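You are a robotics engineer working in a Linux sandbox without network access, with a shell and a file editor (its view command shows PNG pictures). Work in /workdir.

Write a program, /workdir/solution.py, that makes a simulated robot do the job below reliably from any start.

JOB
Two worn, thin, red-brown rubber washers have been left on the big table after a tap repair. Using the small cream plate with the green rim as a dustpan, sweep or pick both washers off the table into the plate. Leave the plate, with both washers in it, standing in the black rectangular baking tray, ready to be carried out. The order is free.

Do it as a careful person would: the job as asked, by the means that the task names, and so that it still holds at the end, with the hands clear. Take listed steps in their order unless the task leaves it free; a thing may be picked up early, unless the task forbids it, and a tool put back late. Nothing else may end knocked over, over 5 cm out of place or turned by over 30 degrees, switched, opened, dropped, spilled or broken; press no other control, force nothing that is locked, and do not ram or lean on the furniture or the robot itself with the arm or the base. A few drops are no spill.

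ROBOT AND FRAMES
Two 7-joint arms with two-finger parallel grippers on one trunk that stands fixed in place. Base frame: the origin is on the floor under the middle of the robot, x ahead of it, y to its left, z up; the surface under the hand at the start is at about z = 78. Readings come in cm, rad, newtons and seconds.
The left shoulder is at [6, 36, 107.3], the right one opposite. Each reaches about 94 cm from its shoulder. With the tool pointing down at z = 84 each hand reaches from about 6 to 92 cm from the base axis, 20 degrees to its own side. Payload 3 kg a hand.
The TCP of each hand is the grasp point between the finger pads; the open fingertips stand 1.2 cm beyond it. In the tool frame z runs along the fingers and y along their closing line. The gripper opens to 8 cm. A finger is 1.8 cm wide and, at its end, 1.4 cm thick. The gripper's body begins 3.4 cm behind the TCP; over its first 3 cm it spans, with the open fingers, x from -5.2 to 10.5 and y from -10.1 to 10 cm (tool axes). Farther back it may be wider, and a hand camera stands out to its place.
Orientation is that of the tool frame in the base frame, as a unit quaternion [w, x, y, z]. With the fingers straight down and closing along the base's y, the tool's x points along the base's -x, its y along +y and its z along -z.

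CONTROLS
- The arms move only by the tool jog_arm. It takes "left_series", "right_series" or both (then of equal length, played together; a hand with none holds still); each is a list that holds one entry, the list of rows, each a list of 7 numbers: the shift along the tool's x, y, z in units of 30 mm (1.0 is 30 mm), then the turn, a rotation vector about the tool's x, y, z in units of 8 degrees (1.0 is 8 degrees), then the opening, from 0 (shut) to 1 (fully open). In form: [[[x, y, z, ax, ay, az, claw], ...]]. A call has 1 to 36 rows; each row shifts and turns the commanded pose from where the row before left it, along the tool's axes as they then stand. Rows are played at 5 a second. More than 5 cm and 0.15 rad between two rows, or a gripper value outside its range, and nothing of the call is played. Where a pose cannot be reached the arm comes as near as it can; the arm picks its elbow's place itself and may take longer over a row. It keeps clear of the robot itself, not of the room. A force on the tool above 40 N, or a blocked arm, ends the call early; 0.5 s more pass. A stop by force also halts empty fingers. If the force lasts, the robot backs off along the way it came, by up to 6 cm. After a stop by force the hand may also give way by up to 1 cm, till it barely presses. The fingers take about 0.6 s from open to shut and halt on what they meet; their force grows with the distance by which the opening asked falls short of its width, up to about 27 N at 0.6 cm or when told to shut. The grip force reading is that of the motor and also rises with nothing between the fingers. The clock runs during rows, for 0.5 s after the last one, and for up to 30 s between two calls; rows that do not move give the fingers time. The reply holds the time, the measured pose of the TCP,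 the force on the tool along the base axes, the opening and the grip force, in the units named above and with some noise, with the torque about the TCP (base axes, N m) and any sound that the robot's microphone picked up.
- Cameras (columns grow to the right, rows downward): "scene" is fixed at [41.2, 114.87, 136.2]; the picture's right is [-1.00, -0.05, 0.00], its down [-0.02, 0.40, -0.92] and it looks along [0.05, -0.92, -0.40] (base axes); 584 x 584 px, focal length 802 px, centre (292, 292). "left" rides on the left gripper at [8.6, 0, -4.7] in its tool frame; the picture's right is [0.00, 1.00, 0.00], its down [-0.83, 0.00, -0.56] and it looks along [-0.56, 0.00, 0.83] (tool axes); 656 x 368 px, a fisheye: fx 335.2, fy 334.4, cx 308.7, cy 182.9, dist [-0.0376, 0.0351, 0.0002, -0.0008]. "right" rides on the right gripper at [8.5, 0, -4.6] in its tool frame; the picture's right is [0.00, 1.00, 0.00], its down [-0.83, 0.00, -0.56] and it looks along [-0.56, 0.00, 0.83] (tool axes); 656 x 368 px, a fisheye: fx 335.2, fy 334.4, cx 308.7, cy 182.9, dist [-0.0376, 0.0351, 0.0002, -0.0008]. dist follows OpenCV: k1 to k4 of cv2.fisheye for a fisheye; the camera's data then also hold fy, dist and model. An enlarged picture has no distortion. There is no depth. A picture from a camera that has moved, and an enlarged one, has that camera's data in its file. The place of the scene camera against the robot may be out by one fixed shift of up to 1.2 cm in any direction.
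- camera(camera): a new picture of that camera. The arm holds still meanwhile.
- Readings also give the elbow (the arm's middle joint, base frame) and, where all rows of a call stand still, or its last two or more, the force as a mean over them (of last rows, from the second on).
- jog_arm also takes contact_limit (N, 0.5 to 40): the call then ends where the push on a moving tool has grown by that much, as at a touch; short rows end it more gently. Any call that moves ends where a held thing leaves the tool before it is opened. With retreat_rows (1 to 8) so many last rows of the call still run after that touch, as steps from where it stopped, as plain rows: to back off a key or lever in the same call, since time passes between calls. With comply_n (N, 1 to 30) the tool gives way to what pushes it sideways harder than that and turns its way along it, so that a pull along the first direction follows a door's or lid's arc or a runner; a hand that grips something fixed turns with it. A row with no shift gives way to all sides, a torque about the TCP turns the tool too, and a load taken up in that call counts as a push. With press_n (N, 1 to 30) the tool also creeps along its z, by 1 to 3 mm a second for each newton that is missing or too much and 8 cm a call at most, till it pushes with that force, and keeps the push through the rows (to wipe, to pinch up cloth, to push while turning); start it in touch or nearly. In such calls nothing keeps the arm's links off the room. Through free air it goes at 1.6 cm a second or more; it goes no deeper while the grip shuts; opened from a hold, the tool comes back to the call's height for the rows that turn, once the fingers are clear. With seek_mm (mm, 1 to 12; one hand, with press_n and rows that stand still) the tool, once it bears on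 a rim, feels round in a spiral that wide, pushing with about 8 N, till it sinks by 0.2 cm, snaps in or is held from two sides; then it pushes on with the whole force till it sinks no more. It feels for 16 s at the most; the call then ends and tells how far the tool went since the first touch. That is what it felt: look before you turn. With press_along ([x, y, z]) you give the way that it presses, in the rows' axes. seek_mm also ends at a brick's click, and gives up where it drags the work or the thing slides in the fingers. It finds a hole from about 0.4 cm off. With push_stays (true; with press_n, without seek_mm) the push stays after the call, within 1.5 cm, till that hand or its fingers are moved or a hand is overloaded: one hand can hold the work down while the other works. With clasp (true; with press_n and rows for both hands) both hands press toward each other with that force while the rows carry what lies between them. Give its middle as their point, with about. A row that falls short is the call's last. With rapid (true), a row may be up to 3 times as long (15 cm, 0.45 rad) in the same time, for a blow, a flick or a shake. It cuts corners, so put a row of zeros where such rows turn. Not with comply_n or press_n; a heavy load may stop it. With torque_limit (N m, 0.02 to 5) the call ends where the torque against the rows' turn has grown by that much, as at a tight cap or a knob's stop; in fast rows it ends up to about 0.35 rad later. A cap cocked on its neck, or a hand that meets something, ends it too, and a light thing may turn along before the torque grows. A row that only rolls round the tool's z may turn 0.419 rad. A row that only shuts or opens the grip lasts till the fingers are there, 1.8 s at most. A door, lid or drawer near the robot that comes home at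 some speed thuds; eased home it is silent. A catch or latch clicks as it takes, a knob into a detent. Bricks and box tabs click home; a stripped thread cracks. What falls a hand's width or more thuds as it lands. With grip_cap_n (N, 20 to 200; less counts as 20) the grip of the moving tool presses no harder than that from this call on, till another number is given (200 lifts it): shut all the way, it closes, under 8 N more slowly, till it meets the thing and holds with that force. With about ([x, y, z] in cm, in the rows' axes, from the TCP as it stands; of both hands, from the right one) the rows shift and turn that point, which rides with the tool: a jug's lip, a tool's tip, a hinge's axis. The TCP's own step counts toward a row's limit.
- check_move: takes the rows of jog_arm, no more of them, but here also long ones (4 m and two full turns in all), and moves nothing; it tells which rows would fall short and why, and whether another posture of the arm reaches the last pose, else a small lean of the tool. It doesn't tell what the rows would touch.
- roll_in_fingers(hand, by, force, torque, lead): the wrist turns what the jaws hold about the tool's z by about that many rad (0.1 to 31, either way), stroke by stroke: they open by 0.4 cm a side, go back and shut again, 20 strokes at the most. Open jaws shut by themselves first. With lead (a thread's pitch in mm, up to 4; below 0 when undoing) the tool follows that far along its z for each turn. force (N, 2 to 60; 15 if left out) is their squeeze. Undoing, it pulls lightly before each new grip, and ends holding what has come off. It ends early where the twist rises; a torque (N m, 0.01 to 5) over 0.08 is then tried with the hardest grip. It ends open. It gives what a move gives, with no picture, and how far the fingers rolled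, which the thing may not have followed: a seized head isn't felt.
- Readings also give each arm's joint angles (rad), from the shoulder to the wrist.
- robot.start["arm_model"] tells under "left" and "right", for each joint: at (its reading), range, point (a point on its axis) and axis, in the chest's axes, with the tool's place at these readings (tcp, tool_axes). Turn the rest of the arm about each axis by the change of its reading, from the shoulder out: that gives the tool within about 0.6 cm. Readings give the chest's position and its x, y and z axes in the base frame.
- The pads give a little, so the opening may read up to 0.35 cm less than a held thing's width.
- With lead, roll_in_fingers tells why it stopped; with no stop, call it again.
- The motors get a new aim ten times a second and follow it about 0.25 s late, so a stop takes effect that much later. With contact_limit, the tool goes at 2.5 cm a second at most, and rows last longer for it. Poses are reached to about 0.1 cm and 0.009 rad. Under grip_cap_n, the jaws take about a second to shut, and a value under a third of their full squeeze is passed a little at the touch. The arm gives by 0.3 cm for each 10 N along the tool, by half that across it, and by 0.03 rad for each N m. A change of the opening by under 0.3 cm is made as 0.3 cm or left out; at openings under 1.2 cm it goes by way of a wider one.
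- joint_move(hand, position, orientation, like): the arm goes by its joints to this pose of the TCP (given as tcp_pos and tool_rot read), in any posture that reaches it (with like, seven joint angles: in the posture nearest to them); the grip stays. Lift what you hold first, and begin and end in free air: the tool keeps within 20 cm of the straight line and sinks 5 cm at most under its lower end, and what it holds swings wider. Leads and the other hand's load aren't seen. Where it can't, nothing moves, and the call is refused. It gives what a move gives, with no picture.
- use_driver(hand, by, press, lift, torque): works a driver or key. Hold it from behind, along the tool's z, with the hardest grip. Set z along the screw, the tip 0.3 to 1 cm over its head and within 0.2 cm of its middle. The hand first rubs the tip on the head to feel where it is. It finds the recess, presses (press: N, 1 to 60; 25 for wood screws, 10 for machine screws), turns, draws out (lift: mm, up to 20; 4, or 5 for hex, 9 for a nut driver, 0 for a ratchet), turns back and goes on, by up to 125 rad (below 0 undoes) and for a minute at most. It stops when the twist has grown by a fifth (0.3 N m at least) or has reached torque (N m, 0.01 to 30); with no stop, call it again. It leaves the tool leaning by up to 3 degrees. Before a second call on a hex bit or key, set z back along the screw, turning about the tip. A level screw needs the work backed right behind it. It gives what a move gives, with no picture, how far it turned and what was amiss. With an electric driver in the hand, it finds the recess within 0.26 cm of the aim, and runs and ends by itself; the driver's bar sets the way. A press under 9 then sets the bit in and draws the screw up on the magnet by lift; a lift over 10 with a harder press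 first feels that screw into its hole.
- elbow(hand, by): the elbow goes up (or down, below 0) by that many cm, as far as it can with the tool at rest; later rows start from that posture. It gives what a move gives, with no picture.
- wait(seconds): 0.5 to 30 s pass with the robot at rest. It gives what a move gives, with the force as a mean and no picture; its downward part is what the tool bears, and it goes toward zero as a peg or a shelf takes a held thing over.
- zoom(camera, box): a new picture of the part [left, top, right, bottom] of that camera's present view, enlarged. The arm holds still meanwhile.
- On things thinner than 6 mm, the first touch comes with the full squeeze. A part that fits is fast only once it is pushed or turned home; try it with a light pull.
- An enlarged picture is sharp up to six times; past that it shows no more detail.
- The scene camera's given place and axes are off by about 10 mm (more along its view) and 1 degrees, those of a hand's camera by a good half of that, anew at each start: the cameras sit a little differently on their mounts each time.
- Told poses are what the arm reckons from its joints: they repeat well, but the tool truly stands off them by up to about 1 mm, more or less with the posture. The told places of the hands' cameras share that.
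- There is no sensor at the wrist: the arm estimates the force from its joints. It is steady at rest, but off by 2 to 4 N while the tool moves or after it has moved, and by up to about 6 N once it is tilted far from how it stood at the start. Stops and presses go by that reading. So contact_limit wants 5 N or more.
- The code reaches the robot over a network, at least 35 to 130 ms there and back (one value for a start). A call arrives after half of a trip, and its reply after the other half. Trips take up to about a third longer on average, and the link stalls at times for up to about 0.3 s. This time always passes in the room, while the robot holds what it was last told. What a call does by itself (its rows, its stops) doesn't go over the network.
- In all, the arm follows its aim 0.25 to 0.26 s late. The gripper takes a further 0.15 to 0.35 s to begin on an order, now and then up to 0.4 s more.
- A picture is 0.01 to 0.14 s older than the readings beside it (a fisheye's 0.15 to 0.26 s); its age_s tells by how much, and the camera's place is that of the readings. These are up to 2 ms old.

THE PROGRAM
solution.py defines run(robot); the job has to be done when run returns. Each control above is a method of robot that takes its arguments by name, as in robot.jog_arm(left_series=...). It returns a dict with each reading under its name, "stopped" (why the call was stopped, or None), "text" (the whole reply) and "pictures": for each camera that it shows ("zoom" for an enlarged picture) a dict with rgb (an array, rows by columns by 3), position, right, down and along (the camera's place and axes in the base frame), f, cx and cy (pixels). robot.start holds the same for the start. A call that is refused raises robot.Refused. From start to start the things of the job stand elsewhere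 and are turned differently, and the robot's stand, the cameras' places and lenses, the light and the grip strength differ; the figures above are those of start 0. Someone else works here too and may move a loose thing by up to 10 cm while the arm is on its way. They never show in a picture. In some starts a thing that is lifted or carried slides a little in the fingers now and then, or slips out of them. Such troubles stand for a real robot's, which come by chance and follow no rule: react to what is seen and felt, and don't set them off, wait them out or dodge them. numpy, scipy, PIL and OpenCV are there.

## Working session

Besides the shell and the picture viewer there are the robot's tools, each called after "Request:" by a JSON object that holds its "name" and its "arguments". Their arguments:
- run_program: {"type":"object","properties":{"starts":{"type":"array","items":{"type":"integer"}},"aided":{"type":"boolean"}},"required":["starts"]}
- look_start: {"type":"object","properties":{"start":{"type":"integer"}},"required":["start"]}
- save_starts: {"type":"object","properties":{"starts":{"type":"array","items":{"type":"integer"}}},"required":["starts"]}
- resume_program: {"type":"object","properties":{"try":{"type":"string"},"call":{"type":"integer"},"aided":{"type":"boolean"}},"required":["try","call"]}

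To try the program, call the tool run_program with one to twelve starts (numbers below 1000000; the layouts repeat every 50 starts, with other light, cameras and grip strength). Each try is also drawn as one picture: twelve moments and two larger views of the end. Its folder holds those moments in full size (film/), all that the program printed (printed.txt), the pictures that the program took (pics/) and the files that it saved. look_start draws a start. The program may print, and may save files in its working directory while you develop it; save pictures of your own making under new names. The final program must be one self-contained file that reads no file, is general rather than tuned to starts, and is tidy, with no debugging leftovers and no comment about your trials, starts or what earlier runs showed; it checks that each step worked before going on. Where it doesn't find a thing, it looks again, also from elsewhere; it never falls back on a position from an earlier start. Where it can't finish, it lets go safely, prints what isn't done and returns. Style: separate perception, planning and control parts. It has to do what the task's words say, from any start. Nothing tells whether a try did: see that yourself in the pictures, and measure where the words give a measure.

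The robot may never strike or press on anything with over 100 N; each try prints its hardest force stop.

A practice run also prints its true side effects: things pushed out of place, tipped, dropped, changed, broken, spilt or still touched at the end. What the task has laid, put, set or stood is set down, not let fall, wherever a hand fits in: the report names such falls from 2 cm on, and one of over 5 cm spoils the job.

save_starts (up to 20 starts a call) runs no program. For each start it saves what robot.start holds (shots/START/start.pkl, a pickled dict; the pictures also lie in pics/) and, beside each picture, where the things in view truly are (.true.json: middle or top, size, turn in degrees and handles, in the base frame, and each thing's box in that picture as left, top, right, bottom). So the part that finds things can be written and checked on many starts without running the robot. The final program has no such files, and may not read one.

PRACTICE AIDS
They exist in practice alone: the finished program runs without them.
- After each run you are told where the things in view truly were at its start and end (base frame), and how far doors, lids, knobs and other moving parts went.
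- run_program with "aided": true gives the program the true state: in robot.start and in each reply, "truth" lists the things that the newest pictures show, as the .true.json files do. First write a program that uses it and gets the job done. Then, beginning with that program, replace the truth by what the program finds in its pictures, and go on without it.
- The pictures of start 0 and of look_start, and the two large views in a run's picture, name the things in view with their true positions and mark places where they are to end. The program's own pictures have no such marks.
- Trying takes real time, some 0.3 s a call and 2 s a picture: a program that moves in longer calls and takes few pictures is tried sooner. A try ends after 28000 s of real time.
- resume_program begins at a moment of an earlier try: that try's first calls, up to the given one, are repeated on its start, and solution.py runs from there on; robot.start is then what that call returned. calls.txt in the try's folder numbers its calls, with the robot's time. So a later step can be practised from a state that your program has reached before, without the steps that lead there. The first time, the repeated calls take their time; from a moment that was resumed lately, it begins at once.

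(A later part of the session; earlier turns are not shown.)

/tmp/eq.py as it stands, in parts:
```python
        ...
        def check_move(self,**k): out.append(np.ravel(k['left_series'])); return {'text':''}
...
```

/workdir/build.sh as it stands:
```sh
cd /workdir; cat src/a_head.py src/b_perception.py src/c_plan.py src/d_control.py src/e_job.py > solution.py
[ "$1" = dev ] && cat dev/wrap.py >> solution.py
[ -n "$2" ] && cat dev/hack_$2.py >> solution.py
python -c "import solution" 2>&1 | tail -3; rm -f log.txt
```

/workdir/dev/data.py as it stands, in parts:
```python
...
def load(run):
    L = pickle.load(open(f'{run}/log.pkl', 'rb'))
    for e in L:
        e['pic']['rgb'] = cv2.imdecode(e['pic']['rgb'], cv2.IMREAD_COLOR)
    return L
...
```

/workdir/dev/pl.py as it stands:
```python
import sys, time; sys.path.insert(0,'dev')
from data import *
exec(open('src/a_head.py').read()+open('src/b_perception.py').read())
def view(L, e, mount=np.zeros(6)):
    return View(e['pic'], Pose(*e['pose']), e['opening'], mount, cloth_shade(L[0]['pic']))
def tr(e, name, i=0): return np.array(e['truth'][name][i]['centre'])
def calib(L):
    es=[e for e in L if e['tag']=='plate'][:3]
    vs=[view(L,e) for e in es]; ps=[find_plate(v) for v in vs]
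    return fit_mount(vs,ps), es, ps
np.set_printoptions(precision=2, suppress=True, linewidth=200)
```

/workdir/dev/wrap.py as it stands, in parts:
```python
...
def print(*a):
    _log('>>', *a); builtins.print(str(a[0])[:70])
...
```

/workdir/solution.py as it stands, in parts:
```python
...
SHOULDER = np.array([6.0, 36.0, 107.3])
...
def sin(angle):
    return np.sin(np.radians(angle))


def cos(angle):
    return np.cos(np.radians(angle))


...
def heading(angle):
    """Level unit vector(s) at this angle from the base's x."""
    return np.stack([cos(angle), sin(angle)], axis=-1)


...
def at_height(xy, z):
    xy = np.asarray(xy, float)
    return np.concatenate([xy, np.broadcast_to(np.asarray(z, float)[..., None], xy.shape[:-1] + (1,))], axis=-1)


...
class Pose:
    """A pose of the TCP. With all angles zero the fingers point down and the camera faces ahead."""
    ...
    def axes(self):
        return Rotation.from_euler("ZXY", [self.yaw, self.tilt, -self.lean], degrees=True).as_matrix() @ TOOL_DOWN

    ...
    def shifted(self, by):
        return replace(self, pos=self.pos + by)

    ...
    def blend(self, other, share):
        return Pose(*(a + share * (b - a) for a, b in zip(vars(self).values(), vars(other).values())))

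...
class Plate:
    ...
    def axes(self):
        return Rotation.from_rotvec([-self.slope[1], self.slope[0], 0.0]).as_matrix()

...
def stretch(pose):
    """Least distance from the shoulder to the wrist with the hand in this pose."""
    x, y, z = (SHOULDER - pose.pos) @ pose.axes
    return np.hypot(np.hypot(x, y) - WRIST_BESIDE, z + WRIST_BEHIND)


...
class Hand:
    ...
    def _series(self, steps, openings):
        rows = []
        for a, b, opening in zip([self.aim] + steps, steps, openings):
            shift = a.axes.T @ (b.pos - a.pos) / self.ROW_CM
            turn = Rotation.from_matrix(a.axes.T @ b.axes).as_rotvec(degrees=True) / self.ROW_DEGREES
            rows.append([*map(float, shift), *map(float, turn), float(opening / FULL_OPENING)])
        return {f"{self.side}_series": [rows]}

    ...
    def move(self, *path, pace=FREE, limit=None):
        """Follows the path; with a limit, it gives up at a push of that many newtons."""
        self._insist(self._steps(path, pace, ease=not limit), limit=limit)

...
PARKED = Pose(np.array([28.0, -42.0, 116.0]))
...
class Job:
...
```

View /workdir/runs/027_start35/film.png

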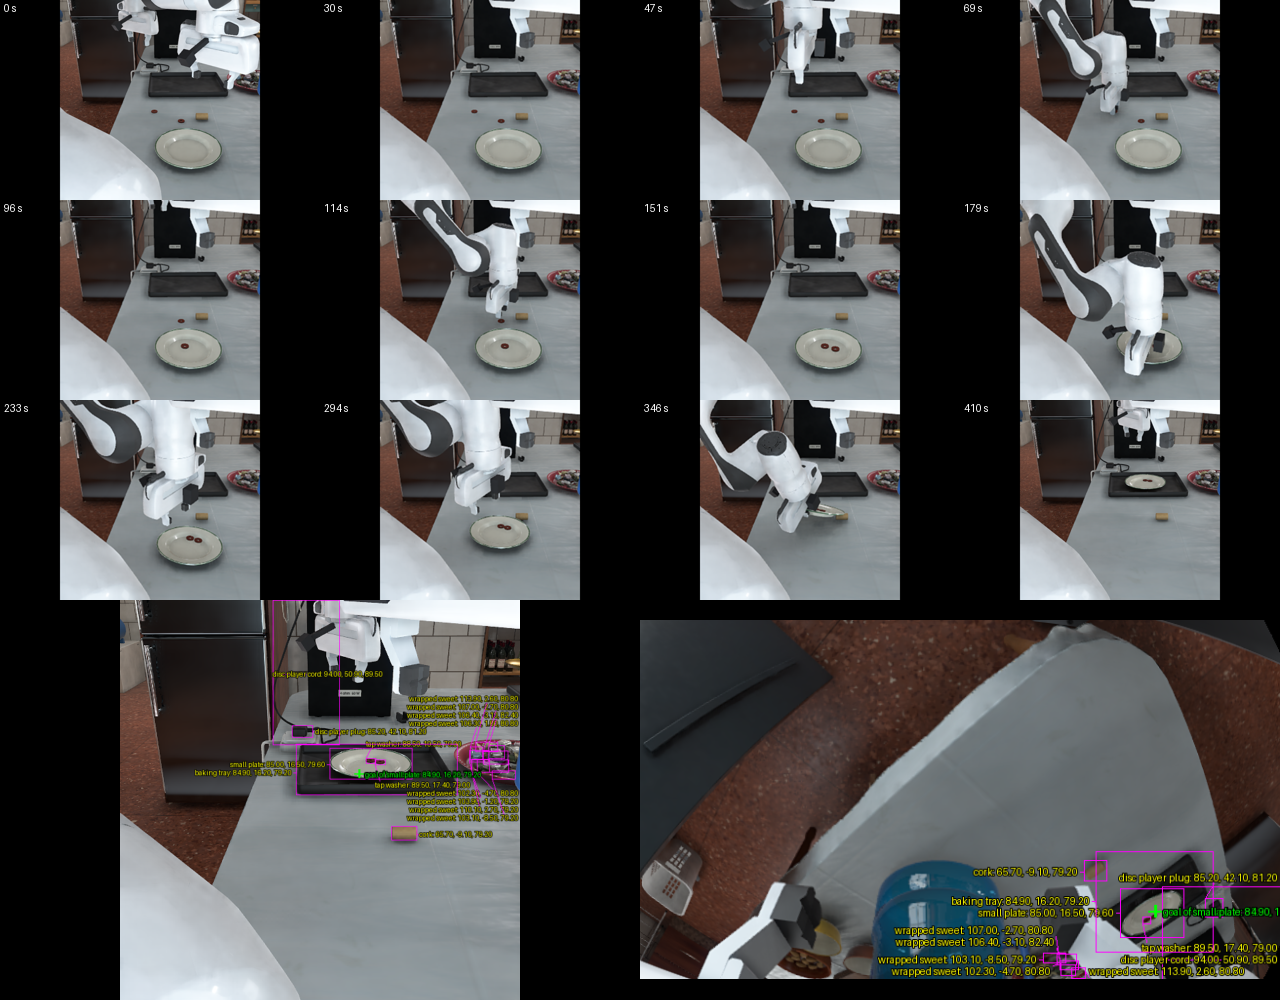

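View /workdir/runs/027_start37/film.png

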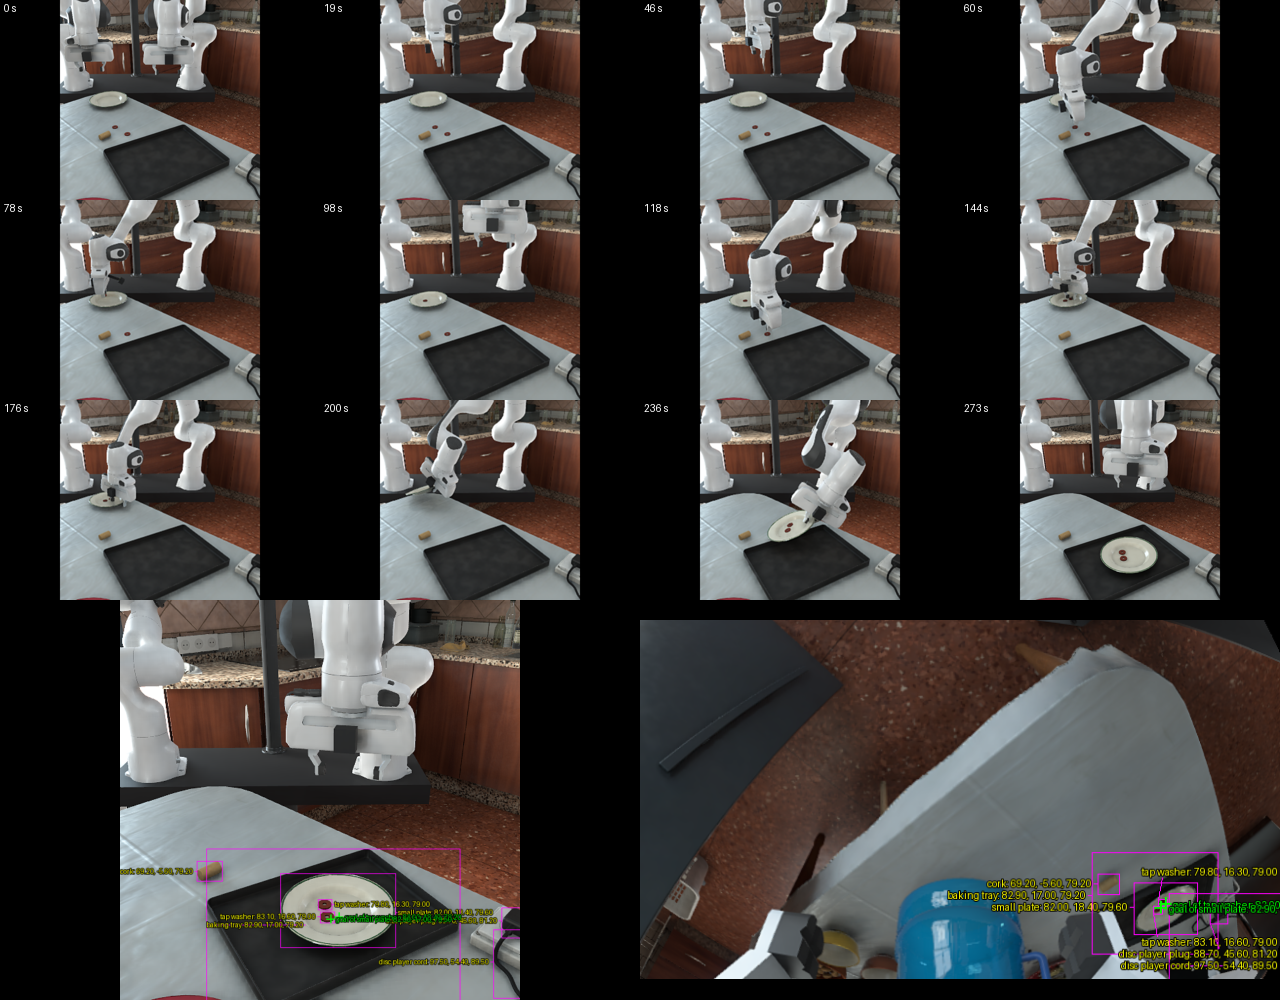

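Request:
{"name": "run_program", "arguments": {"starts": [40,41,42,43,44,45,46,47,48,49], "aided": false}}

```text
start 40: the program ran to its end; ended at 269 s after 170 calls; force stops 0; side effects: none; picture: runs/028_start40/film.png
truly, at the start (base frame, cm): tap washer middle [64.4, 15.5, 78.1], turned -103.0 degrees; small plate middle [43.7, -15.6, 79.2], turned 132.0 degrees; tap washer middle [47.0, 10.7, 78.1], turned -60.0 degrees; baking tray middle [85.6, 20.2, 79.2], turned 140.0 degrees; cork middle [69.2, -5.6, 79.2], turned 45.0 degrees; empty carboy middle [76.0, -36.4, 103.0], turned 103.0 degrees; glass stopper middle [89.5, -29.0, 84.7], turned 45.0 degrees
truly, at the end (base frame, cm): tap washer middle [87.5, 19.0, 79.0], turned -68.0 degrees; small plate middle [85.8, 20.1, 79.6], turned 121.0 degrees; tap washer middle [86.9, 22.2, 79.0], turned -92.0 degrees; baking tray middle [85.6, 20.2, 79.2], turned 140.0 degrees; disc player plug middle [88.7, 45.6, 81.2], turned 45.0 degrees; cork middle [69.2, -5.6, 79.2], turned 45.0 degrees; disc player cord middle [97.5, 54.4, 89.5]; wrapped sweet middle [109.9, 5.3, 80.8], turned -147.0 degrees; wrapped sweet middle [105.8, -1.1, 80.8], turned -97.0 degrees; wrapped sweet middle [107.4, 2.3, 79.2], turned -122.0 degrees; wrapped sweet middle [109.9, 0.4, 82.4], turned -143.0 degrees; wrapped sweet middle [110.6, 0.9, 80.8], turned -125.0 degrees; wrapped sweet middle [110.9, 1.5, 79.2], turned -134.0 degrees; wrapped sweet middle [113.6, 6.2, 79.2], turned -172.0 degrees
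Done: the plate stands in the tray with both washers in it.

start 41: the program ran to its end; ended at 279 s after 173 calls; force stops 0; side effects: none; picture: runs/028_start41/film.png
truly, at the start (base frame, cm): tap washer middle [62.9, -0.1, 78.1], turned 174.0 degrees; small plate middle [41.2, -25.3, 79.2], turned -66.0 degrees; tap washer middle [50.8, -5.5, 78.1], turned -99.0 degrees; baking tray middle [72.8, 19.6, 79.2], turned -19.0 degrees; cork middle [65.7, -9.1, 79.2], turned 45.0 degrees; empty carboy middle [72.4, -40.0, 103.0], turned 103.0 degrees; disc player plug middle [85.2, 42.1, 81.2], turned 45.0 degrees
truly, at the end (base frame, cm): tap washer middle [74.6, 15.9, 79.0], turned -178.0 degrees; small plate middle [72.8, 19.2, 79.6], turned -27.0 degrees; tap washer middle [70.6, 16.0, 79.0], turned -11.0 degrees; baking tray middle [72.8, 19.6, 79.2], turned -19.0 degrees; disc player plug middle [85.2, 42.1, 81.2], turned 45.0 degrees; cork middle [65.7, -9.1, 79.2], turned 45.0 degrees; disc player cord middle [94.0, 50.9, 89.5]
Done: the plate stands in the tray with both washers in it.

start 42: the program ran to its end; ended at 345 s after 201 calls; force stops 0; side effects: none; picture: runs/028_start42/film.png
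truly, at the start (base frame, cm): tap washer middle [45.5, 0.3, 78.1], turned 23.0 degrees; small plate middle [44.5, -27.4, 79.2], turned -24.0 degrees; tap washer middle [32.9, -6.3, 78.1], turned -140.0 degrees; baking tray middle [51.0, 23.0, 79.2], turned 90.0 degrees; empty carboy middle [84.5, -22.0, 103.0], turned 148.0 degrees; cork middle [57.9, -5.0, 79.2], turned 90.0 degrees; wrapped sweet middle [80.6, 24.0, 80.8], turned -52.0 degrees; wrapped sweet middle [79.3, 27.7, 79.2], turned -77.0 degrees; wrapped sweet middle [78.9, 31.5, 80.8], turned -102.0 degrees; wrapped sweet middle [82.4, 28.1, 82.4], turned -98.0 degrees; wrapped sweet middle [82.5, 28.8, 80.8], turned -80.0 degrees; wrapped sweet middle [83.8, 22.0, 79.2], turned -28.0 degrees; wrapped sweet middle [82.4, 29.5, 79.2], turned -89.0 degrees; wrapped sweet middle [87.5, 20.7, 80.8], turned 2.0 degrees; wrapped sweet middle [80.9, 34.8, 79.2], turned -127.0 degrees; wrapped sweet middle [89.0, 24.4, 82.4], turned -6.0 degrees
truly, at the end (base frame, cm): tap washer middle [51.1, 26.3, 79.0], turned 40.0 degrees; small plate middle [50.9, 23.3, 79.6], turned 9.0 degrees; tap washer middle [54.9, 25.7, 79.0], turned -69.0 degrees; baking tray middle [51.0, 23.0, 79.2], turned 90.0 degrees; disc player plug middle [35.5, 45.0, 81.2], turned 90.0 degrees; disc player cord middle [35.5, 57.4, 89.5]; cork middle [57.9, -5.0, 79.2], turned 90.0 degrees; wrapped sweet middle [78.9, 31.5, 80.8], turned -102.0 degrees; speaker lead middle [35.0, 63.2, 117.0]; wrapped sweet middle [79.3, 27.7, 79.2], turned -77.0 degrees; wrapped sweet middle [80.6, 24.0, 80.8], turned -52.0 degrees; wrapped sweet middle [82.4, 28.1, 82.4], turned -98.0 degrees; wrapped sweet middle [82.5, 28.8, 80.8], turned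 -80.0 degrees; wrapped sweet middle [80.9, 34.8, 79.2], turned -127.0 degrees
Setback: the plate has slid in the fingers.
Done: the plate stands in the tray with both washers in it.

start 43: the program ran to its end; ended at 269 s after 167 calls; force stops 0; side effects: none; picture: runs/028_start43/film.png
truly, at the start (base frame, cm): tap washer middle [56.0, 6.2, 78.1], turned -87.0 degrees; small plate middle [38.3, -15.3, 79.2], turned 151.0 degrees; tap washer middle [50.5, 7.8, 78.1], turned 56.0 degrees; baking tray middle [73.7, 17.7, 79.2], turned 119.0 degrees; empty carboy middle [72.4, -40.0, 103.0], turned 103.0 degrees; cork middle [65.7, -9.1, 79.2], turned 45.0 degrees; glass stopper middle [86.0, -32.5, 84.7], turned 45.0 degrees; toy drone middle [94.3, -27.1, 79.5], turned 49.0 degrees
truly, at the end (base frame, cm): tap washer middle [69.7, 15.0, 79.0], turned -34.0 degrees; small plate middle [73.5, 17.6, 79.6], turned 166.0 degrees; tap washer middle [72.4, 13.1, 79.0], turned 43.0 degrees; baking tray middle [73.7, 17.7, 79.2], turned 119.0 degrees; disc player plug middle [85.2, 42.1, 81.2], turned 45.0 degrees; cork middle [65.7, -9.1, 79.2], turned 45.0 degrees; disc player cord middle [94.0, 50.9, 89.5]
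Done: the plate stands in the tray with both washers in it.

start 44: the program ran to its end; ended at 268 s after 167 calls; force stops 0; side effects: none; picture: runs/028_start44/film.png
truly, at the start (base frame, cm): tap washer middle [55.2, 7.7, 78.1], turned 37.0 degrees; small plate middle [40.4, -18.8, 79.2], turned -62.0 degrees; tap washer middle [57.1, -9.8, 78.1], turned -98.0 degrees; baking tray middle [74.5, 21.7, 79.2], turned -127.0 degrees; empty carboy middle [72.4, -40.0, 103.0], turned 103.0 degrees; cork middle [65.7, -9.1, 79.2], turned 45.0 degrees; glass stopper middle [86.0, -32.5, 84.7], turned 45.0 degrees; disc player plug middle [85.2, 42.1, 81.2], turned 45.0 degrees
truly, at the end (base frame, cm): tap washer middle [77.6, 22.7, 79.0], turned 87.0 degrees; small plate middle [74.3, 22.3, 79.6], turned -41.0 degrees; tap washer middle [75.4, 25.4, 79.0], turned -95.0 degrees; baking tray middle [74.5, 21.7, 79.2], turned -127.0 degrees; disc player plug middle [85.2, 42.1, 81.2], turned 45.0 degrees; cork middle [65.7, -9.1, 79.2], turned 45.0 degrees; disc player cord middle [94.0, 50.9, 89.5]
Done: the plate stands in the tray with both washers in it.

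start 45: the program ran to its end; ended at 248 s after 161 calls; force stops 0; side effects: none; picture: runs/028_start45/film.png
truly, at the start (base frame, cm): tap washer middle [60.2, 2.4, 78.1], turned 61.0 degrees; small plate middle [47.2, -16.3, 79.2], turned 171.0 degrees; tap washer middle [46.7, 12.0, 78.1], turned 68.0 degrees; baking tray middle [73.9, 17.3, 79.2], turned -25.0 degrees; cork middle [65.7, -9.1, 79.2], turned 45.0 degrees; empty carboy middle [72.4, -40.0, 103.0], turned 103.0 degrees; disc player plug middle [85.2, 42.1, 81.2], turned 45.0 degrees; glass stopper middle [86.0, -32.5, 84.7], turned 45.0 degrees
truly, at the end (base frame, cm): tap washer middle [74.0, 20.0, 79.0], turned 53.0 degrees; small plate middle [73.8, 17.9, 79.6], turned -180.0 degrees; tap washer middle [75.9, 17.1, 79.0], turned 96.0 degrees; baking tray middle [73.9, 17.3, 79.2], turned -25.0 degrees; disc player plug middle [85.2, 42.1, 81.2], turned 45.0 degrees; cork middle [65.7, -9.1, 79.2], turned 45.0 degrees; disc player cord middle [94.0, 50.9, 89.5]
Done: the plate stands in the tray with both washers in it.

start 46: the program ran to its end; ended at 254 s after 161 calls; force stops 0; side effects: none; picture: runs/028_start46/film.png
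truly, at the start (base frame, cm): tap washer middle [63.4, 16.2, 78.1], turned -17.0 degrees; small plate middle [43.7, -8.4, 79.2], turned -42.0 degrees; tap washer middle [59.0, 17.3, 78.1], turned -141.0 degrees; baking tray middle [83.9, 10.4, 79.2], turned 49.0 degrees; cork middle [65.7, -9.1, 79.2], turned 45.0 degrees; empty carboy middle [72.4, -40.0, 103.0], turned 103.0 degrees; disc player plug middle [85.2, 42.1, 81.2], turned 45.0 degrees; glass stopper middle [86.0, -32.5, 84.7], turned 45.0 degrees; disc player cord middle [94.0, 50.9, 89.5]
truly, at the end (base frame, cm): tap washer middle [85.5, 13.7, 79.0], turned -57.0 degrees; small plate middle [84.1, 10.7, 79.6], turned -21.0 degrees; tap washer middle [87.4, 10.4, 79.0], turned -148.0 degrees; baking tray middle [83.9, 10.4, 79.2], turned 49.0 degrees; cork middle [65.7, -9.1, 79.2], turned 45.0 degrees; disc player plug middle [85.2, 42.1, 81.2], turned 45.0 degrees; wrapped sweet middle [102.3, -4.7, 80.8], turned -97.0 degrees; wrapped sweet middle [106.3, 1.8, 80.8], turned -147.0 degrees; wrapped sweet middle [103.9, -1.2, 79.2], turned -122.0 degrees; wrapped sweet middle [106.4, -3.1, 82.4], turned -143.0 degrees; wrapped sweet middle [107.0, -2.7, 80.8], turned -125.0 degrees; wrapped sweet middle [103.1, -8.5, 79.2], turned -73.0 degrees; wrapped sweet middle [107.4, -2.1, 79.2], turned -134.0 degrees; wrapped sweet middle [110.1, 2.7, 79.2], turned -172.0 degrees; wrapped sweet middle [104.8, -11.9, 80.8], turned -43.0 degrees; disc player cord middle [94.0, 50.9, 89.5]
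Done: the plate stands in the tray with both washers in it.

start 47: the program ran to its end; ended at 370 s after 243 calls; force stops 0; side effects: none; picture: runs/028_start47/film.png
truly, at the start (base frame, cm): tap washer middle [32.0, 41.0, 78.1], turned 90.0 degrees; small plate middle [33.6, 12.3, 79.2], turned -62.0 degrees; tap washer middle [43.5, 38.7, 78.1], turned -28.0 degrees; baking tray middle [49.3, 59.5, 79.2], turned -91.0 degrees; disc player plug middle [30.5, 85.0, 81.2], turned 90.0 degrees; cork middle [52.9, 35.0, 79.2], turned 90.0 degrees; empty carboy middle [79.5, 18.0, 103.0], turned 148.0 degrees; disc player cord middle [30.4, 97.4, 89.5]
truly, at the end (base frame, cm): tap washer middle [32.0, 41.0, 78.1], turned 90.0 degrees; small plate middle [33.6, 12.3, 79.2], turned -62.0 degrees; tap washer middle [33.8, 10.5, 78.6], turned -24.0 degrees; baking tray middle [49.3, 59.5, 79.2], turned -91.0 degrees; cork middle [52.9, 35.0, 79.2], turned 90.0 degrees
Setback: a pose is out of the arm's reach.
Setback: a pose is out of the arm's reach.
Setback: a pose is out of the arm's reach.
Setback: a pose is out of the arm's reach.
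Setback: a pose is out of the arm's reach.
Setback: a pose is out of the arm's reach.
Setback: a pose is out of the arm's reach.
Setback: a pose is out of the arm's reach.
Setback: a pose is out of the arm's reach.
Setback: a pose is out of the arm's reach.
Setback: a pose is out of the arm's reach.
Setback: a pose is out of the arm's reach.
Setback: a pose is out of the arm's reach.
Setback: a pose is out of the arm's reach.
Setback: a pose is out of the arm's reach.
Not done: 1 of the 2 washers not in the plate; the plate does not stand in the tray.

start 48: the program ran to its end; ended at 283 s after 170 calls; force stops 0; side effects: none; picture: runs/028_start48/film.png
truly, at the start (base frame, cm): tap washer middle [67.5, 2.5, 78.1], turned -33.0 degrees; small plate middle [46.3, -25.3, 79.2], turned -81.0 degrees; tap washer middle [50.1, 8.7, 78.1], turned -104.0 degrees; baking tray middle [81.1, 15.5, 79.2], turned 152.0 degrees; cork middle [72.8, -9.1, 79.2], turned 45.0 degrees; empty carboy middle [79.5, -40.0, 103.0], turned 103.0 degrees
truly, at the end (base frame, cm): tap washer middle [85.7, 17.0, 79.0], turned 14.0 degrees; small plate middle [81.1, 16.1, 79.6], turned -31.0 degrees; tap washer middle [84.0, 19.7, 79.0], turned -95.0 degrees; baking tray middle [81.1, 15.5, 79.2], turned 152.0 degrees; cork middle [72.8, -9.1, 79.2], turned 45.0 degrees; disc player plug middle [92.3, 42.1, 81.2], turned 45.0 degrees; disc player cord middle [101.1, 50.9, 89.5]
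Done: the plate stands in the tray with both washers in it.

start 49: the program ran to its end; ended at 283 s after 174 calls; force stops 0; side effects: none; picture: runs/028_start49/film.png
truly, at the start (base frame, cm): tap washer middle [56.9, 7.9, 78.1], turned -150.0 degrees; small plate middle [40.4, -25.7, 79.2], turned 148.0 degrees; tap washer middle [51.3, 10.8, 78.1], turned 159.0 degrees; baking tray middle [78.0, 17.9, 79.2], turned -130.0 degrees; cork middle [65.7, -9.1, 79.2], turned 45.0 degrees; empty carboy middle [72.4, -40.0, 103.0], turned 103.0 degrees; disc player plug middle [85.2, 42.1, 81.2], turned 45.0 degrees
truly, at the end (base frame, cm): tap washer middle [78.0, 20.7, 79.0], turned -107.0 degrees; small plate middle [78.1, 18.0, 79.6], turned -147.0 degrees; tap washer middle [80.1, 18.2, 79.0], turned 174.0 degrees; baking tray middle [78.0, 17.9, 79.2], turned -130.0 degrees; disc player plug middle [85.2, 42.1, 81.2], turned 45.0 degrees; cork middle [65.7, -9.1, 79.2], turned 45.0 degrees; disc player cord middle [94.0, 50.9, 89.5]; wrapped sweet middle [106.3, 1.8, 80.8], turned -147.0 degrees
Done: the plate stands in the tray with both washers in it.
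```

```bash
cd /workdir; ls runs/028_start47 runs/028_start47/pics | head -30 | tr '\n' ' '; echo; sed -n '60,112p' runs/028_start47/calls.txt | cut -c1-260
```

```text
runs/028_start47: calls.txt film film.png pics printed.txt solution.py  runs/028_start47/pics: 000_left.json 000_left.png 000_right.json 000_right.png 000_scene.json 000_scene.png 008_left.json 008_left.png 012_left.json 012_left.png 015_left.json 015_left.png 019_left.json 019_left.png 023_left.json 023_left.png 027_left.json 027_left.png 030_left.json 030_left.png 034_left.json 
60 101.7 s camera
61 105.8 s jog_arm
62 106.9 s wait
63 106.9 s camera
64 108.9 s jog_arm
65 109.9 s wait
66 112.1 s jog_arm
67 112.9 s jog_arm
68 114.3 s jog_arm
69 115.3 s wait
70 118.3 s jog_arm
71 119.4 s wait
72 119.4 s camera
73 123.5 s jog_arm
74 124.6 s wait
75 124.6 s camera
76 126.4 s jog_arm
77 127.5 s wait
78 129.6 s jog_arm
79 130.4 s jog_arm
80 131.6 s jog_arm
81 132.6 s wait
82 135.6 s jog_arm
83 136.7 s wait
84 136.7 s camera
85 140.8 s jog_arm
86 141.9 s wait
87 141.9 s camera
88 143.7 s jog_arm
89 144.8 s wait
90 146.9 s jog_arm
91 147.7 s jog_arm
92 148.9 s jog_arm
93 150.0 s wait
94 152.9 s jog_arm
95 154.0 s wait
96 154.1 s camera
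97 158.2 s jog_arm
98 159.2 s wait
99 159.3 s camera
100 161.1 s jog_arm
101 162.2 s wait
102 164.5 s jog_arm
103 165.2 s jog_arm
104 166.4 s jog_arm
105 167.5 s wait
106 170.4 s jog_arm
107 171.5 s wait
108 171.6 s camera
109 175.7 s jog_arm
110 176.7 s wait
111 176.8 s camera
112 178.6 s jog_arm
```

View /workdir/runs/028_start47/film.png

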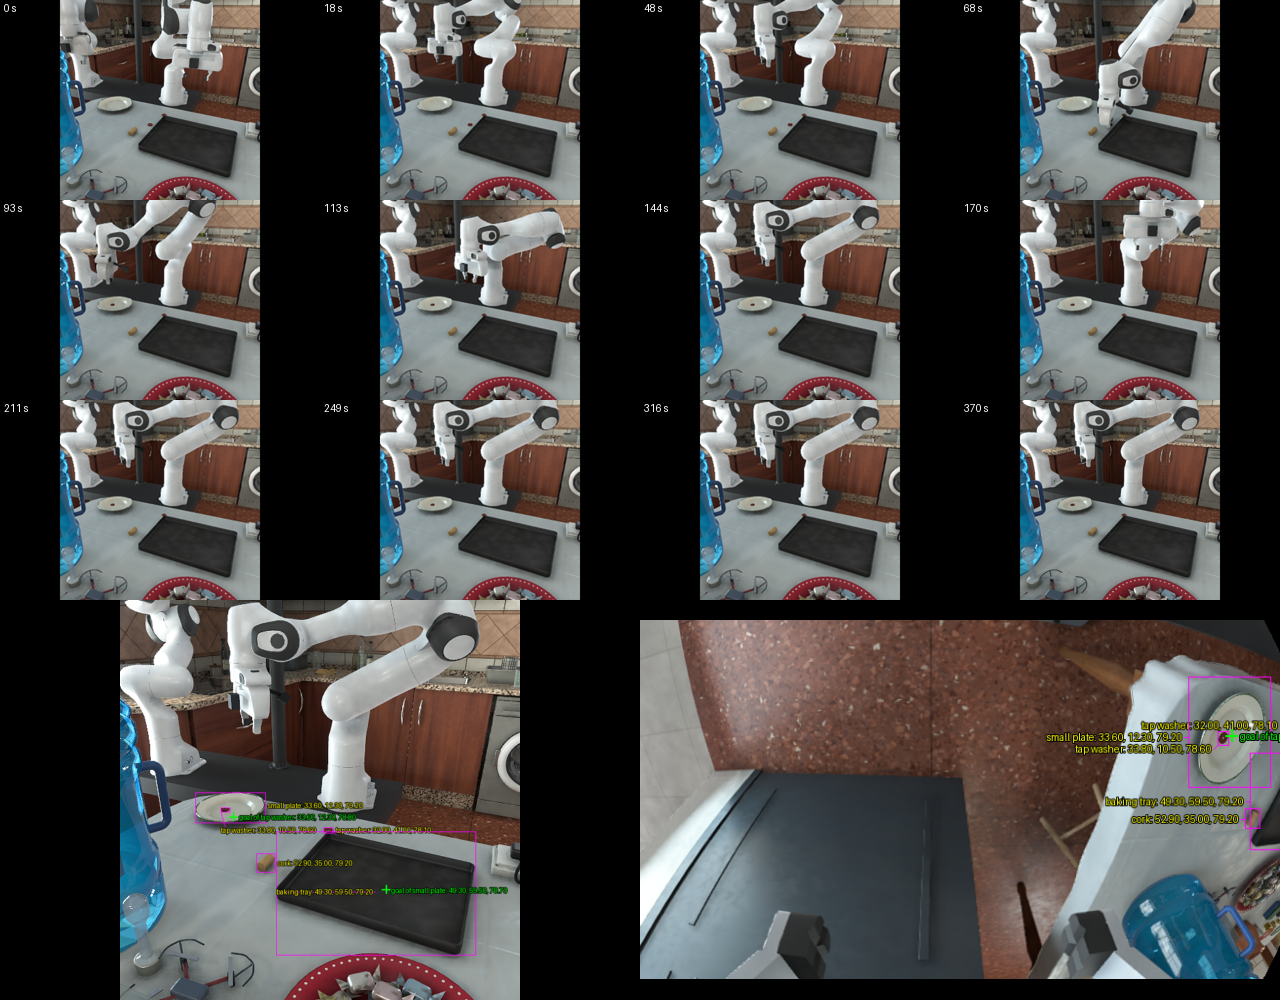

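```bash
cd /workdir; sh build.sh dev; ls dev; ls shots | tr '\n' ' '; python - <<'EOF'
import pickle,glob
s=pickle.load(open(sorted(glob.glob('shots/*/start.pkl'))[0],'rb'))
import pprint; pprint.pprint(s['arm_model']['left'],width=200,compact=True)
EOF
```

```text
aided_job.py
brief.py
data.py
e1.py
e2.py
e3.py
e4.py
e5.py
e6.py
e7.py
e8.py
ed.py
ev.py
evb.py
evp.py
evs.py
evt.py
f.sh
final_candidate_1.py
hack_blind.py
hack_lean.py
hack_rim.py
hack_slip.py
hack_tray.py
hooks.py
joint.py
lay.py
lib0.py
lib1.py
m1.png
m2.png
mont.py
old_sol.py
pl.py
rig.py
show.py
t.png
t1.py
t2.py
t3.py
t4.py
t5.py
t6.py
t7.py
t8.py
tile.py
unh.py
wrap.py
x1.py
0 1 10 11 12 13 14 15 16 17 18 19 2 20 21 22 23 24 25 26 27 28 29 3 4 5 6 7 8 9 {'at': [0.39584, -0.11816, 0.09582, 2.24083, 0.01326, 1.01823, 0.48381],
 'axis': [[0.0, 0.0, -1.0], [0.3857, 0.9226, 0.0], [0.1087, -0.0454, -0.993], [0.4715, 0.8818, 0.0113], [-0.7534, 0.3962, 0.5248], [0.4654, 0.8851, 0.0], [-0.0001, 0.0, 1.0]],
 'point': [[6.0, 36.0, 0.0], [6.0, 36.0, 0.0], [2.57, 37.44, 31.38], [9.79, 33.56, 32.35], [42.5, 16.24, 19.22], [42.5, 16.24, 19.22], [50.29, 12.14, 8.52]],
 'range': [[-2.86234, 2.86234], [-1.72788, 1.72788], [-2.86234, 2.86234], [0.10472, 3.03687], [-2.86234, 2.86234], [-0.57596, 3.12414], [-3.64774, 2.07694]],
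 'slides': [False, False, False, False, False, False, False],
 'tcp': [50.29, 12.14, -1.48],
 'tool_axes': [[-1.0, 0.0002, -0.0001], [0.0002, 1.0, 0.0], [0.0001, 0.0, -1.0]]}
```

Request:
{"name": "run_program", "arguments": {"starts": [47], "aided": true}}

```text
start 47: the program ran to its end; ended at 371 s after 243 calls; force stops 0; side effects: none; picture: runs/029_start47/film.png
truly, at the start (base frame, cm): tap washer middle [32.0, 41.0, 78.1], turned 90.0 degrees; small plate middle [33.6, 12.3, 79.2], turned -62.0 degrees; tap washer middle [43.5, 38.7, 78.1], turned -28.0 degrees; baking tray middle [49.3, 59.5, 79.2], turned -91.0 degrees; disc player plug middle [30.5, 85.0, 81.2], turned 90.0 degrees; cork middle [52.9, 35.0, 79.2], turned 90.0 degrees; empty carboy middle [79.5, 18.0, 103.0], turned 148.0 degrees; disc player cord middle [30.4, 97.4, 89.5]
truly, at the end (base frame, cm): tap washer middle [32.0, 41.0, 78.1], turned 90.0 degrees; small plate middle [33.6, 12.3, 79.2], turned -62.0 degrees; tap washer middle [33.7, 10.6, 78.6], turned -23.0 degrees; baking tray middle [49.3, 59.5, 79.2], turned -91.0 degrees; cork middle [52.9, 35.0, 79.2], turned 90.0 degrees
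Setback: a pose is out of the arm's reach.
Setback: a pose is out of the arm's reach.
Setback: a pose is out of the arm's reach.
Setback: a pose is out of the arm's reach.
Setback: a pose is out of the arm's reach.
Setback: a pose is out of the arm's reach.
Setback: a pose is out of the arm's reach.
Setback: a pose is out of the arm's reach.
Setback: a pose is out of the arm's reach.
Setback: a pose is out of the arm's reach.
Setback: a pose is out of the arm's reach.
Setback: a pose is out of the arm's reach.
Setback: a pose is out of the arm's reach.
Setback: a pose is out of the arm's reach.
Setback: a pose is out of the arm's reach.
Not done: 1 of the 2 washers not in the plate; the plate does not stan
```

```bash
cd /workdir; cp dev/final_candidate_1.py solution.py; grep -v "look/keep\|settle" runs/029_start47/log.txt | sed -n '1,48p' | cut -c1-300 | sed 's/plate(.*!!/!!/; s/plate(.*//'; cat dev/lay.py; head -50 dev/joint.py
```

```text
1 move t6 p[36.5, 56.4, 102.3] w7.99 F[1, 1, 2] q[2.7, 0.0, 0.9, -0.6] 
2 look_from/travel/set_opening t6 p[36.5, 56.4, 102.3] w7.99 F[1, 2, 2] q[2.7, 0.0, 0.9, -0.6]  
4 look_from/travel/move t13 p[50.0, 8.0, 120.0] w7.99 F[1, -1, 0] q[1.6, 0.1, 1.8, 0.6]  
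7 look_from/travel/move t17 p[24.3, 14.4, 102.0] w7.99 F[1, 0, 3] q[2.9, 0.6, 1.3, 0.3]  
10 look_from/travel/move t22 p[29.5, 18.3, 99.1] w7.99 F[1, 0, 1] q[2.9, 0.4, 1.0, -0.7]  
13 look_from/travel/move t26 p[33.2, 19.6, 98.0] w7.99 F[1, 1, 2] q[2.9, 0.2, 0.9, -1.7]  
16 look_from/travel/move t34 p[50.0, 8.0, 120.0] w7.99 F[0, 0, 1] q[1.6, 0.1, 1.8, 0.5]  
19 look_from/travel/move t38 p[42.1, 40.0, 120.0] w7.99 F[2, 0, 4] q[2.1, 0.0, 1.8, -0.2]  
22 look_from/travel/move t42 p[37.0, 53.3, 114.0] w7.99 F[1, 1, 2] q[2.5, 0.0, 1.3, -0.0]  
25 look_from/travel/move t48 p[28.1, 17.0, 102.0] w7.99 F[1, 1, 1] q[2.9, 0.4, 1.1, -0.3]  
28 reach_for_washer/travel/set_opening t51 p[28.1, 17.0, 102.0] w4.22 F[2, 0, 2] q[2.9, 0.4, 1.1, -0.3]  
30 reach_for_washer/travel/move t55 p[43.3, 38.8, 93.1] w4.22 F[-1, 1, 1] q[2.8, -0.0, 0.6, -1.4]  
31 reach_for_washer/travel/move t56 p[43.3, 38.8, 91.2] w4.22 F[2, 1, 2] q[2.8, -0.0, 0.6, -1.4]  
34 reach_for_washer/travel/move t60 p[43.4, 38.6, 82.4] w4.22 F[2, 1, 1] q[2.8, 0.0, 0.3, -1.4]  
35 reach_for_washer/travel/bend_wrist t62 p[43.5, 38.6, 82.5] w4.22 F[1, 1, 1] q[2.7, -1.2, 0.6, -0.6]  
38 do_next_part/fetch_washer/move t64 p[43.5, 38.5, 82.5] w4.22 F[1, 1, 1] q[2.7, -1.2, 0.6, -0.6]  
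40 do_next_part/fetch_washer/feel_down t68 p[43.5, 38.5, 80.0] w4.22 F[-1, 0, 2] q[2.7, -1.3, 0.6, -0.5]  
42 do_next_part/fetch_washer/feel_down t71 p[43.6, 38.5, 79.3] w4.22 F[2, 1, 0] q[2.7, -1.3, 0.6, -0.5]  !! stopped in row 11 (left hand): the force on the tool changed by as much as was asked; the 
43 do_next_part/fetch_washer/set_opening t73 p[43.4, 38.4, 79.3] w2.22 F[1, 0, 1] q[2.7, -1.3, 0.6, -0.5] washer(32.0,41.0,78.1)/0 washer(43.4,38.7,78.2)/1 
45 do_next_part/fetch_washer/move t76 p[43.5, 38.4, 82.7] w2.22 F[0, 1, 2] q[2.7, -1.2, 0.6, -0.6] washer(32.0,41.0,78.1)/0 washer(43.4,38.7,81.7)/1 
46 do_next_part/fetch_washer/move t82 p[33.8, 10.4, 82.7] w2.22 F[2, 2, 2] q[2.7, -1.1, 0.6, 0.2] washer(32.0,41.0,78.1)/0 washer(33.6,10.7,81.6)/1 
50 fetch_washer/lay_washer_down/feel_down t86 p[33.8, 10.4, 80.5] w2.22 F[1, 1, 2] q[2.7, -1.2, 0.5, 0.3] washer(32.0,41.0,78.1)/0 washer(33.7,10.7,79.4)/1 
52 fetch_washer/lay_washer_down/feel_down t88 p[33.8, 10.4, 80.0] w2.22 F[1, 1, 3] q[2.7, -1.2, 0.5, 0.3] washer(32.0,41.0,78.1)/0 washer(33.7,10.6,79.0)/1 
53 fetch_washer/lay_washer_down/set_opening t90 p[33.8, 10.4, 80.0] w2.81 F[1, 1, 3] q[2.7, -1.2, 0.5, 0.3] washer(32.0,41.0,78.1)/0 washer(33.7,10.6,78.6)/0 
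55 look_from/travel/move t94 p[33.8, 10.4, 93.0] w2.81 F[1, 3, 1] q[2.7, -0.9, 0.9, 0.1]  
56 look_from/travel/set_opening t96 p[33.8, 10.4, 93.0] w7.96 F[1, 3, 1] q[2.7, -0.9, 0.9, 0.1]  
58 look_from/travel/move t102 p[36.9, 52.9, 114.1] w7.96 F[1, 1, 0] q[2.4, -0.7, 1.6, 0.7]  
61 look_from/travel/move t107 p[28.1, 16.9, 101.9] w7.96 F[3, 0, 2] q[2.9, -0.6, 1.2, 0.5]  
64 reach_for_washer/travel/set_opening t110 p[28.1, 16.9, 101.9] w4.14 F[3, 0, 2] q[2.9, -0.6, 1.2, 0.5]  
66 reach_for_washer/travel/move t113 p[30.6, 32.5, 96.1] w4.14 F[0, 2, 3] q[3.0, -1.0, 1.4, 0.5]  !!  | left hand out of reach, approached as far as the arm can: row 8 (row 8: the arm would meet the robot's body; s
>> Setback: a pose is out of the arm's reach.
67 recover/move t114 p[30.6, 32.5, 96.1] w4.14 F[0, 1, 3] q[3.0, -1.0, 1.4, 0.5]  
68 look_from/travel/set_opening t115 p[30.6, 32.5, 96.0] w7.96 F[0, 1, 3] q[3.0, -1.0, 1.4, 0.5]  
70 look_from/travel/move t119 p[36.9, 52.8, 114.0] w7.96 F[0, 1, 0] q[2.4, -0.8, 1.7, 0.8]  
73 look_from/travel/move t125 p[28.0, 17.0, 102.0] w7.96 F[-1, 0, 1] q[2.9, -0.7, 1.3, 0.6]  
76 reach_for_washer/travel/set_opening t128 p[28.0, 17.0, 102.0] w4.14 F[0, 1, 2] q[2.9, -0.7, 1.3, 0.6]  
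78 reach_for_washer/travel/move t131 p[30.4, 32.5, 96.3] w4.14 F[1, 1, 0] q[3.0, -1.0, 1.4, 0.5]  !!  | left hand out of reach, approached as far as the arm can: row 8 (row 8: the arm would meet the robot's body; s
>> Setback: a pose is out of the arm's reach.
79 recover/move t132 p[30.5, 32.5, 96.2] w4.14 F[1, 1, 1] q[3.0, -1.0, 1.4, 0.5]  
80 look_from/travel/set_opening t133 p[30.5, 32.5, 96.2] w7.96 F[1, 1, 1] q[3.0, -1.0, 1.4, 0.5]  
82 look_from/travel/move t137 p[36.9, 52.8, 114.0] w7.96 F[1, 0, 1] q[2.4, -0.8, 1.7, 0.8]  
85 look_from/travel/move t142 p[28.1, 17.1, 102.0] w7.96 F[1, 2, 2] q[2.9, -0.7, 1.3, 0.6]  
88 reach_for_washer/travel/set_opening t145 p[28.0, 17.1, 102.0] w4.14 F[1, 1, 1] q[2.9, -0.7, 1.3, 0.6]  
90 reach_for_washer/travel/move t148 p[30.5, 32.6, 96.1] w4.14 F[0, 1, 3] q[3.0, -1.0, 1.4, 0.5]  !!  | left hand out of reach, approached as far as the arm can: row 8 (row 8: the arm would meet the robot's body; s
>> Setback: a pose is out of the arm's reach.
91 recover/move t149 p[30.6, 32.6, 96.1] w4.14 F[-1, 1, 2] q[3.0, -1.0, 1.4, 0.5]  
92 look_from/travel/set_opening t151 p[30.6, 32.6, 96.1] w7.96 F[-1, 1, 2] q[3.0, -1.0, 1.4, 0.5]  
94 look_from/travel/move t155 p[36.9, 52.9, 114.1] w7.96 F[1, 1, 2] q[2.4, -0.8, 1.7, 0.8]  
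import json,glob,numpy as np
S=np.array([6,36]);R=np.array([6,-36])
for d in sorted(glob.glob('shots/*'),key=lambda s:int(s.split('/')[1])):
    T={}
    for f in glob.glob(d+'/**/*.true.json',recursive=True):
        j=json.load(open(f)); L=j if isinstance(j,list) else j.get('things',j)
        seen={}
        for t in L:
            if isinstance(t,dict) and 'size' in t: seen.setdefault(t['name'],[]).append(t)
        for k,v in seen.items():
            if len(v)>=len(T.get(k,[])): T[k]=v
    o=[]
    for k in ('small plate','tap washer','baking tray','cork','empty carboy'):
        for t in T.get(k,[]):
            c=np.array(t['centre'][:2]); o.append(f"{k.split()[-1][:2]}({c[0]:.0f},{c[1]:.0f})"+(f"d{np.linalg.norm(c-S):.0f}" if k not in('cork',) else ''))
    print(d[6:],*o,[k for k in T if k not in('small plate','tap washer','baking tray','cork','empty carboy')] or '')
exec(open('dev/pl.py').read())
runs=[]
for r in OLD:
    L=load(r); (m,p,res),es,ps=calib(L)
    obs=[]
    for e in L:
        v=view(L,e,m); t=e['truth']['small plate'][0]
        if e['tag'] in('plate','pre','placed','laid','above','survey0') and t['tilt']==0:
            c=tr(e,'small plate'); q=fit_plate(v,Plate(c[:2],c[2]-1.2))
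            if q is not None and distance(q.xy,c)<1:
                obs.append(('p',v.told,band_pixels(v,at_height(q.xy,q.base+BAND_HEIGHT),reach=0.5)[0][::3],c[:2],c[2]-1.2))
        if e['tag'] in('washer_hi','washer_lo'):
            for w in find_washers(v,78.0,e['pose'][0][:2],5):
                t=min(e['truth']['tap washer'],key=lambda t:distance(t['centre'],w.xy))
                if distance(t['centre'],w.xy)<1.0: obs.append(('w',v.told,v.camera.pixels(at_height(w.xy,78.21))[None],np.array(t['centre'][:2]),78.0))
    runs.append((r,m,obs))
def f(x):
    out=[]
    for i,(r,m,obs) in enumerate(runs):
        mm=x[3+6*i:9+6*i]
        for k,c,px,xy,b in obs:
            c=c.remounted(mm)
            if k=='p': out.append(np.linalg.norm(c.on_plane(px,b+x[1])-xy,axis=1)-x[0])
            else: out.append(3*(c.on_plane(px,b+x[2])[0]-xy))
    return np.concatenate(out)
x0=np.concatenate([[9.2,2.33,0.21]]+[m for r,m,o in runs])
fit=least_squares(f,x0,loss='soft_l1',f_scale=0.08)
print(np.round(fit.x[:3],3), np.std(fit.fun))
for i,(r,m,o) in enumerate(runs): print(r[5:], fit.x[3+6*i:9+6*i], 'self', m, len(o))
```

```bash
cd /workdir; python dev/lay.py | cut -c1-110 | grep -v "co(6[5-9]\|co(73"; cat > dev/hack_map.py <<'EOF'

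# ---- experiment: how near to the shoulder the hand gets
def run(robot):
    job = Job(robot); hand = job.hand
    job.idle_hand.move(job.idle_hand.aim.shifted([-8.0, 0.0, 3.0]), PARKED)
    hand.move(Pose(np.array([50.0, 36.0, 102.0])))
    out = []
    for b in (0.0, -35.0):
        for z in (79.4, 91.0, 102.0):
            for a in (0.0, 12.0, 24.0):
                for turn in (-120, -90, -60, -30, 0, 30, 60):
                    def P(r): return Pose(at_height(SHOULDER[:2] + r * heading(b), z), b + turn, tilt=a * sin(turn), lean=-a * cos(turn))
                    steps = [hand.aim.blend(P(42), s) for s in np.linspace(0, 1, 10)[1:]] + [P(r) for r in range(40, 13, -1)]
                    t = robot.check_move(**hand._series(steps, [4.2] * len(steps)))['text']
                    out.append((b, z, a, turn, [stretch(s) for s in steps], t))
    pickle.dump(out, open('map.pkl', 'wb'))
EOF
sh build.sh dev map; python - <<'EOF'
from solution import *
for turn in (-90,0,60):
    p=Pose(np.zeros(3),turn,tilt=20*sin(turn),lean=-20*cos(turn)); print(turn,p.axes[:,2].round(2))
EOF
```

```text
21 pl(50,6)d53 wa(34,40)d29 wa(31,24)d28 tr(44,58)d44 co(53,35) ca(80,18)d76 
23 pl(45,5)d50 wa(38,40)d32 wa(37,32)d31 tr(38,60)d40 co(53,35) ca(80,18)d76 ['disc player plug']
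24 pl(33,21)d31 wa(37,42)d32 wa(47,34)d41 tr(54,62)d54 co(53,35) ca(80,18)d76 ['wrapped sweet', 'disc player p
-90
0
60
```

Request:
{"name": "run_program", "arguments": {"starts": [47], "aided": true}}

```text
start 47: the program ran to its end; ended at 17 s after 128 calls; force stops 0; side effects: none; picture: runs/030_start47/film.png
truly, at the start (base frame, cm): tap washer middle [32.0, 41.0, 78.1], turned 90.0 degrees; small plate middle [33.6, 12.3, 79.2], turned -62.0 degrees; tap washer middle [43.5, 38.7, 78.1], turned -28.0 degrees; baking tray middle [49.3, 59.5, 79.2], turned -91.0 degrees; disc player plug middle [30.5, 85.0, 81.2], turned 90.0 degrees; cork middle [52.9, 35.0, 79.2], turned 90.0 degrees; empty carboy middle [79.5, 18.0, 103.0], turned 148.0 degrees; disc player cord middle [30.4, 97.4, 89.5]
truly, at the end (base frame, cm): tap washer middle [32.0, 41.0, 78.1], turned 90.0 degrees; small plate middle [33.6, 12.3, 79.2], turned -62.0 degrees; tap washer middle [43.5, 38.7, 78.1], turned -28.0 degrees; baking tray middle [49.3, 59.5, 79.2], turned -91.0 degrees; cork middle [52.9, 35.0, 79.2], turned 90.0 degrees; empty carboy middle [79.5, 18.0, 103.0], turned 148.0 degrees; glass stopper middle [83.8, 32.8, 84.7], turned 90.0 degrees; toy drone middle [85.8, 42.5, 79.5], turned 94.0 degrees; wrapped sweet middle [75.6, 64.0, 80.8], turned -52.0 degrees; wrapped sweet middle [78.8, 62.0, 79.2], turned -28.0 degrees
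```

```bash
cd /workdir; cp dev/final_candidate_1.py solution.py; python - <<'EOF'
from solution import *
import pickle,re
for turn in (-90,0,60):
    p=Pose(np.zeros(3),turn,tilt=20*sin(turn),lean=-20*cos(turn)); print(turn,p.axes[:,2].round(2))
M=pickle.load(open('runs/030_start47/map.pkl','rb'))
print(M[4][5][:900]); print(); print(M[25][5][:900])
EOF
```

```text
-90 [-0.34 -0.   -0.94]
0 [-0.34  0.   -0.94]
60 [-0.34 -0.   -0.94]
left hand would fall short: row 28, 29, 30, 31, 32, 33, 34 (row 28: joint 4 at its end (1 is at the shoulder); short by 0.9 cm and 0.0 rad; no clear posture reaches the last pose from here; it does with the tool turned by [0.0, 0.524, 0.0] rad about the base axes)

left hand would fall short: row 26, 27, 28, 29, 30, 31, 32, 33, 34, 35, 36 (row 26: joint 2, 4 at its end (1 is at the shoulder); short by 1.2 cm and 0.0 rad; no clear posture reaches the last pose from here)
```

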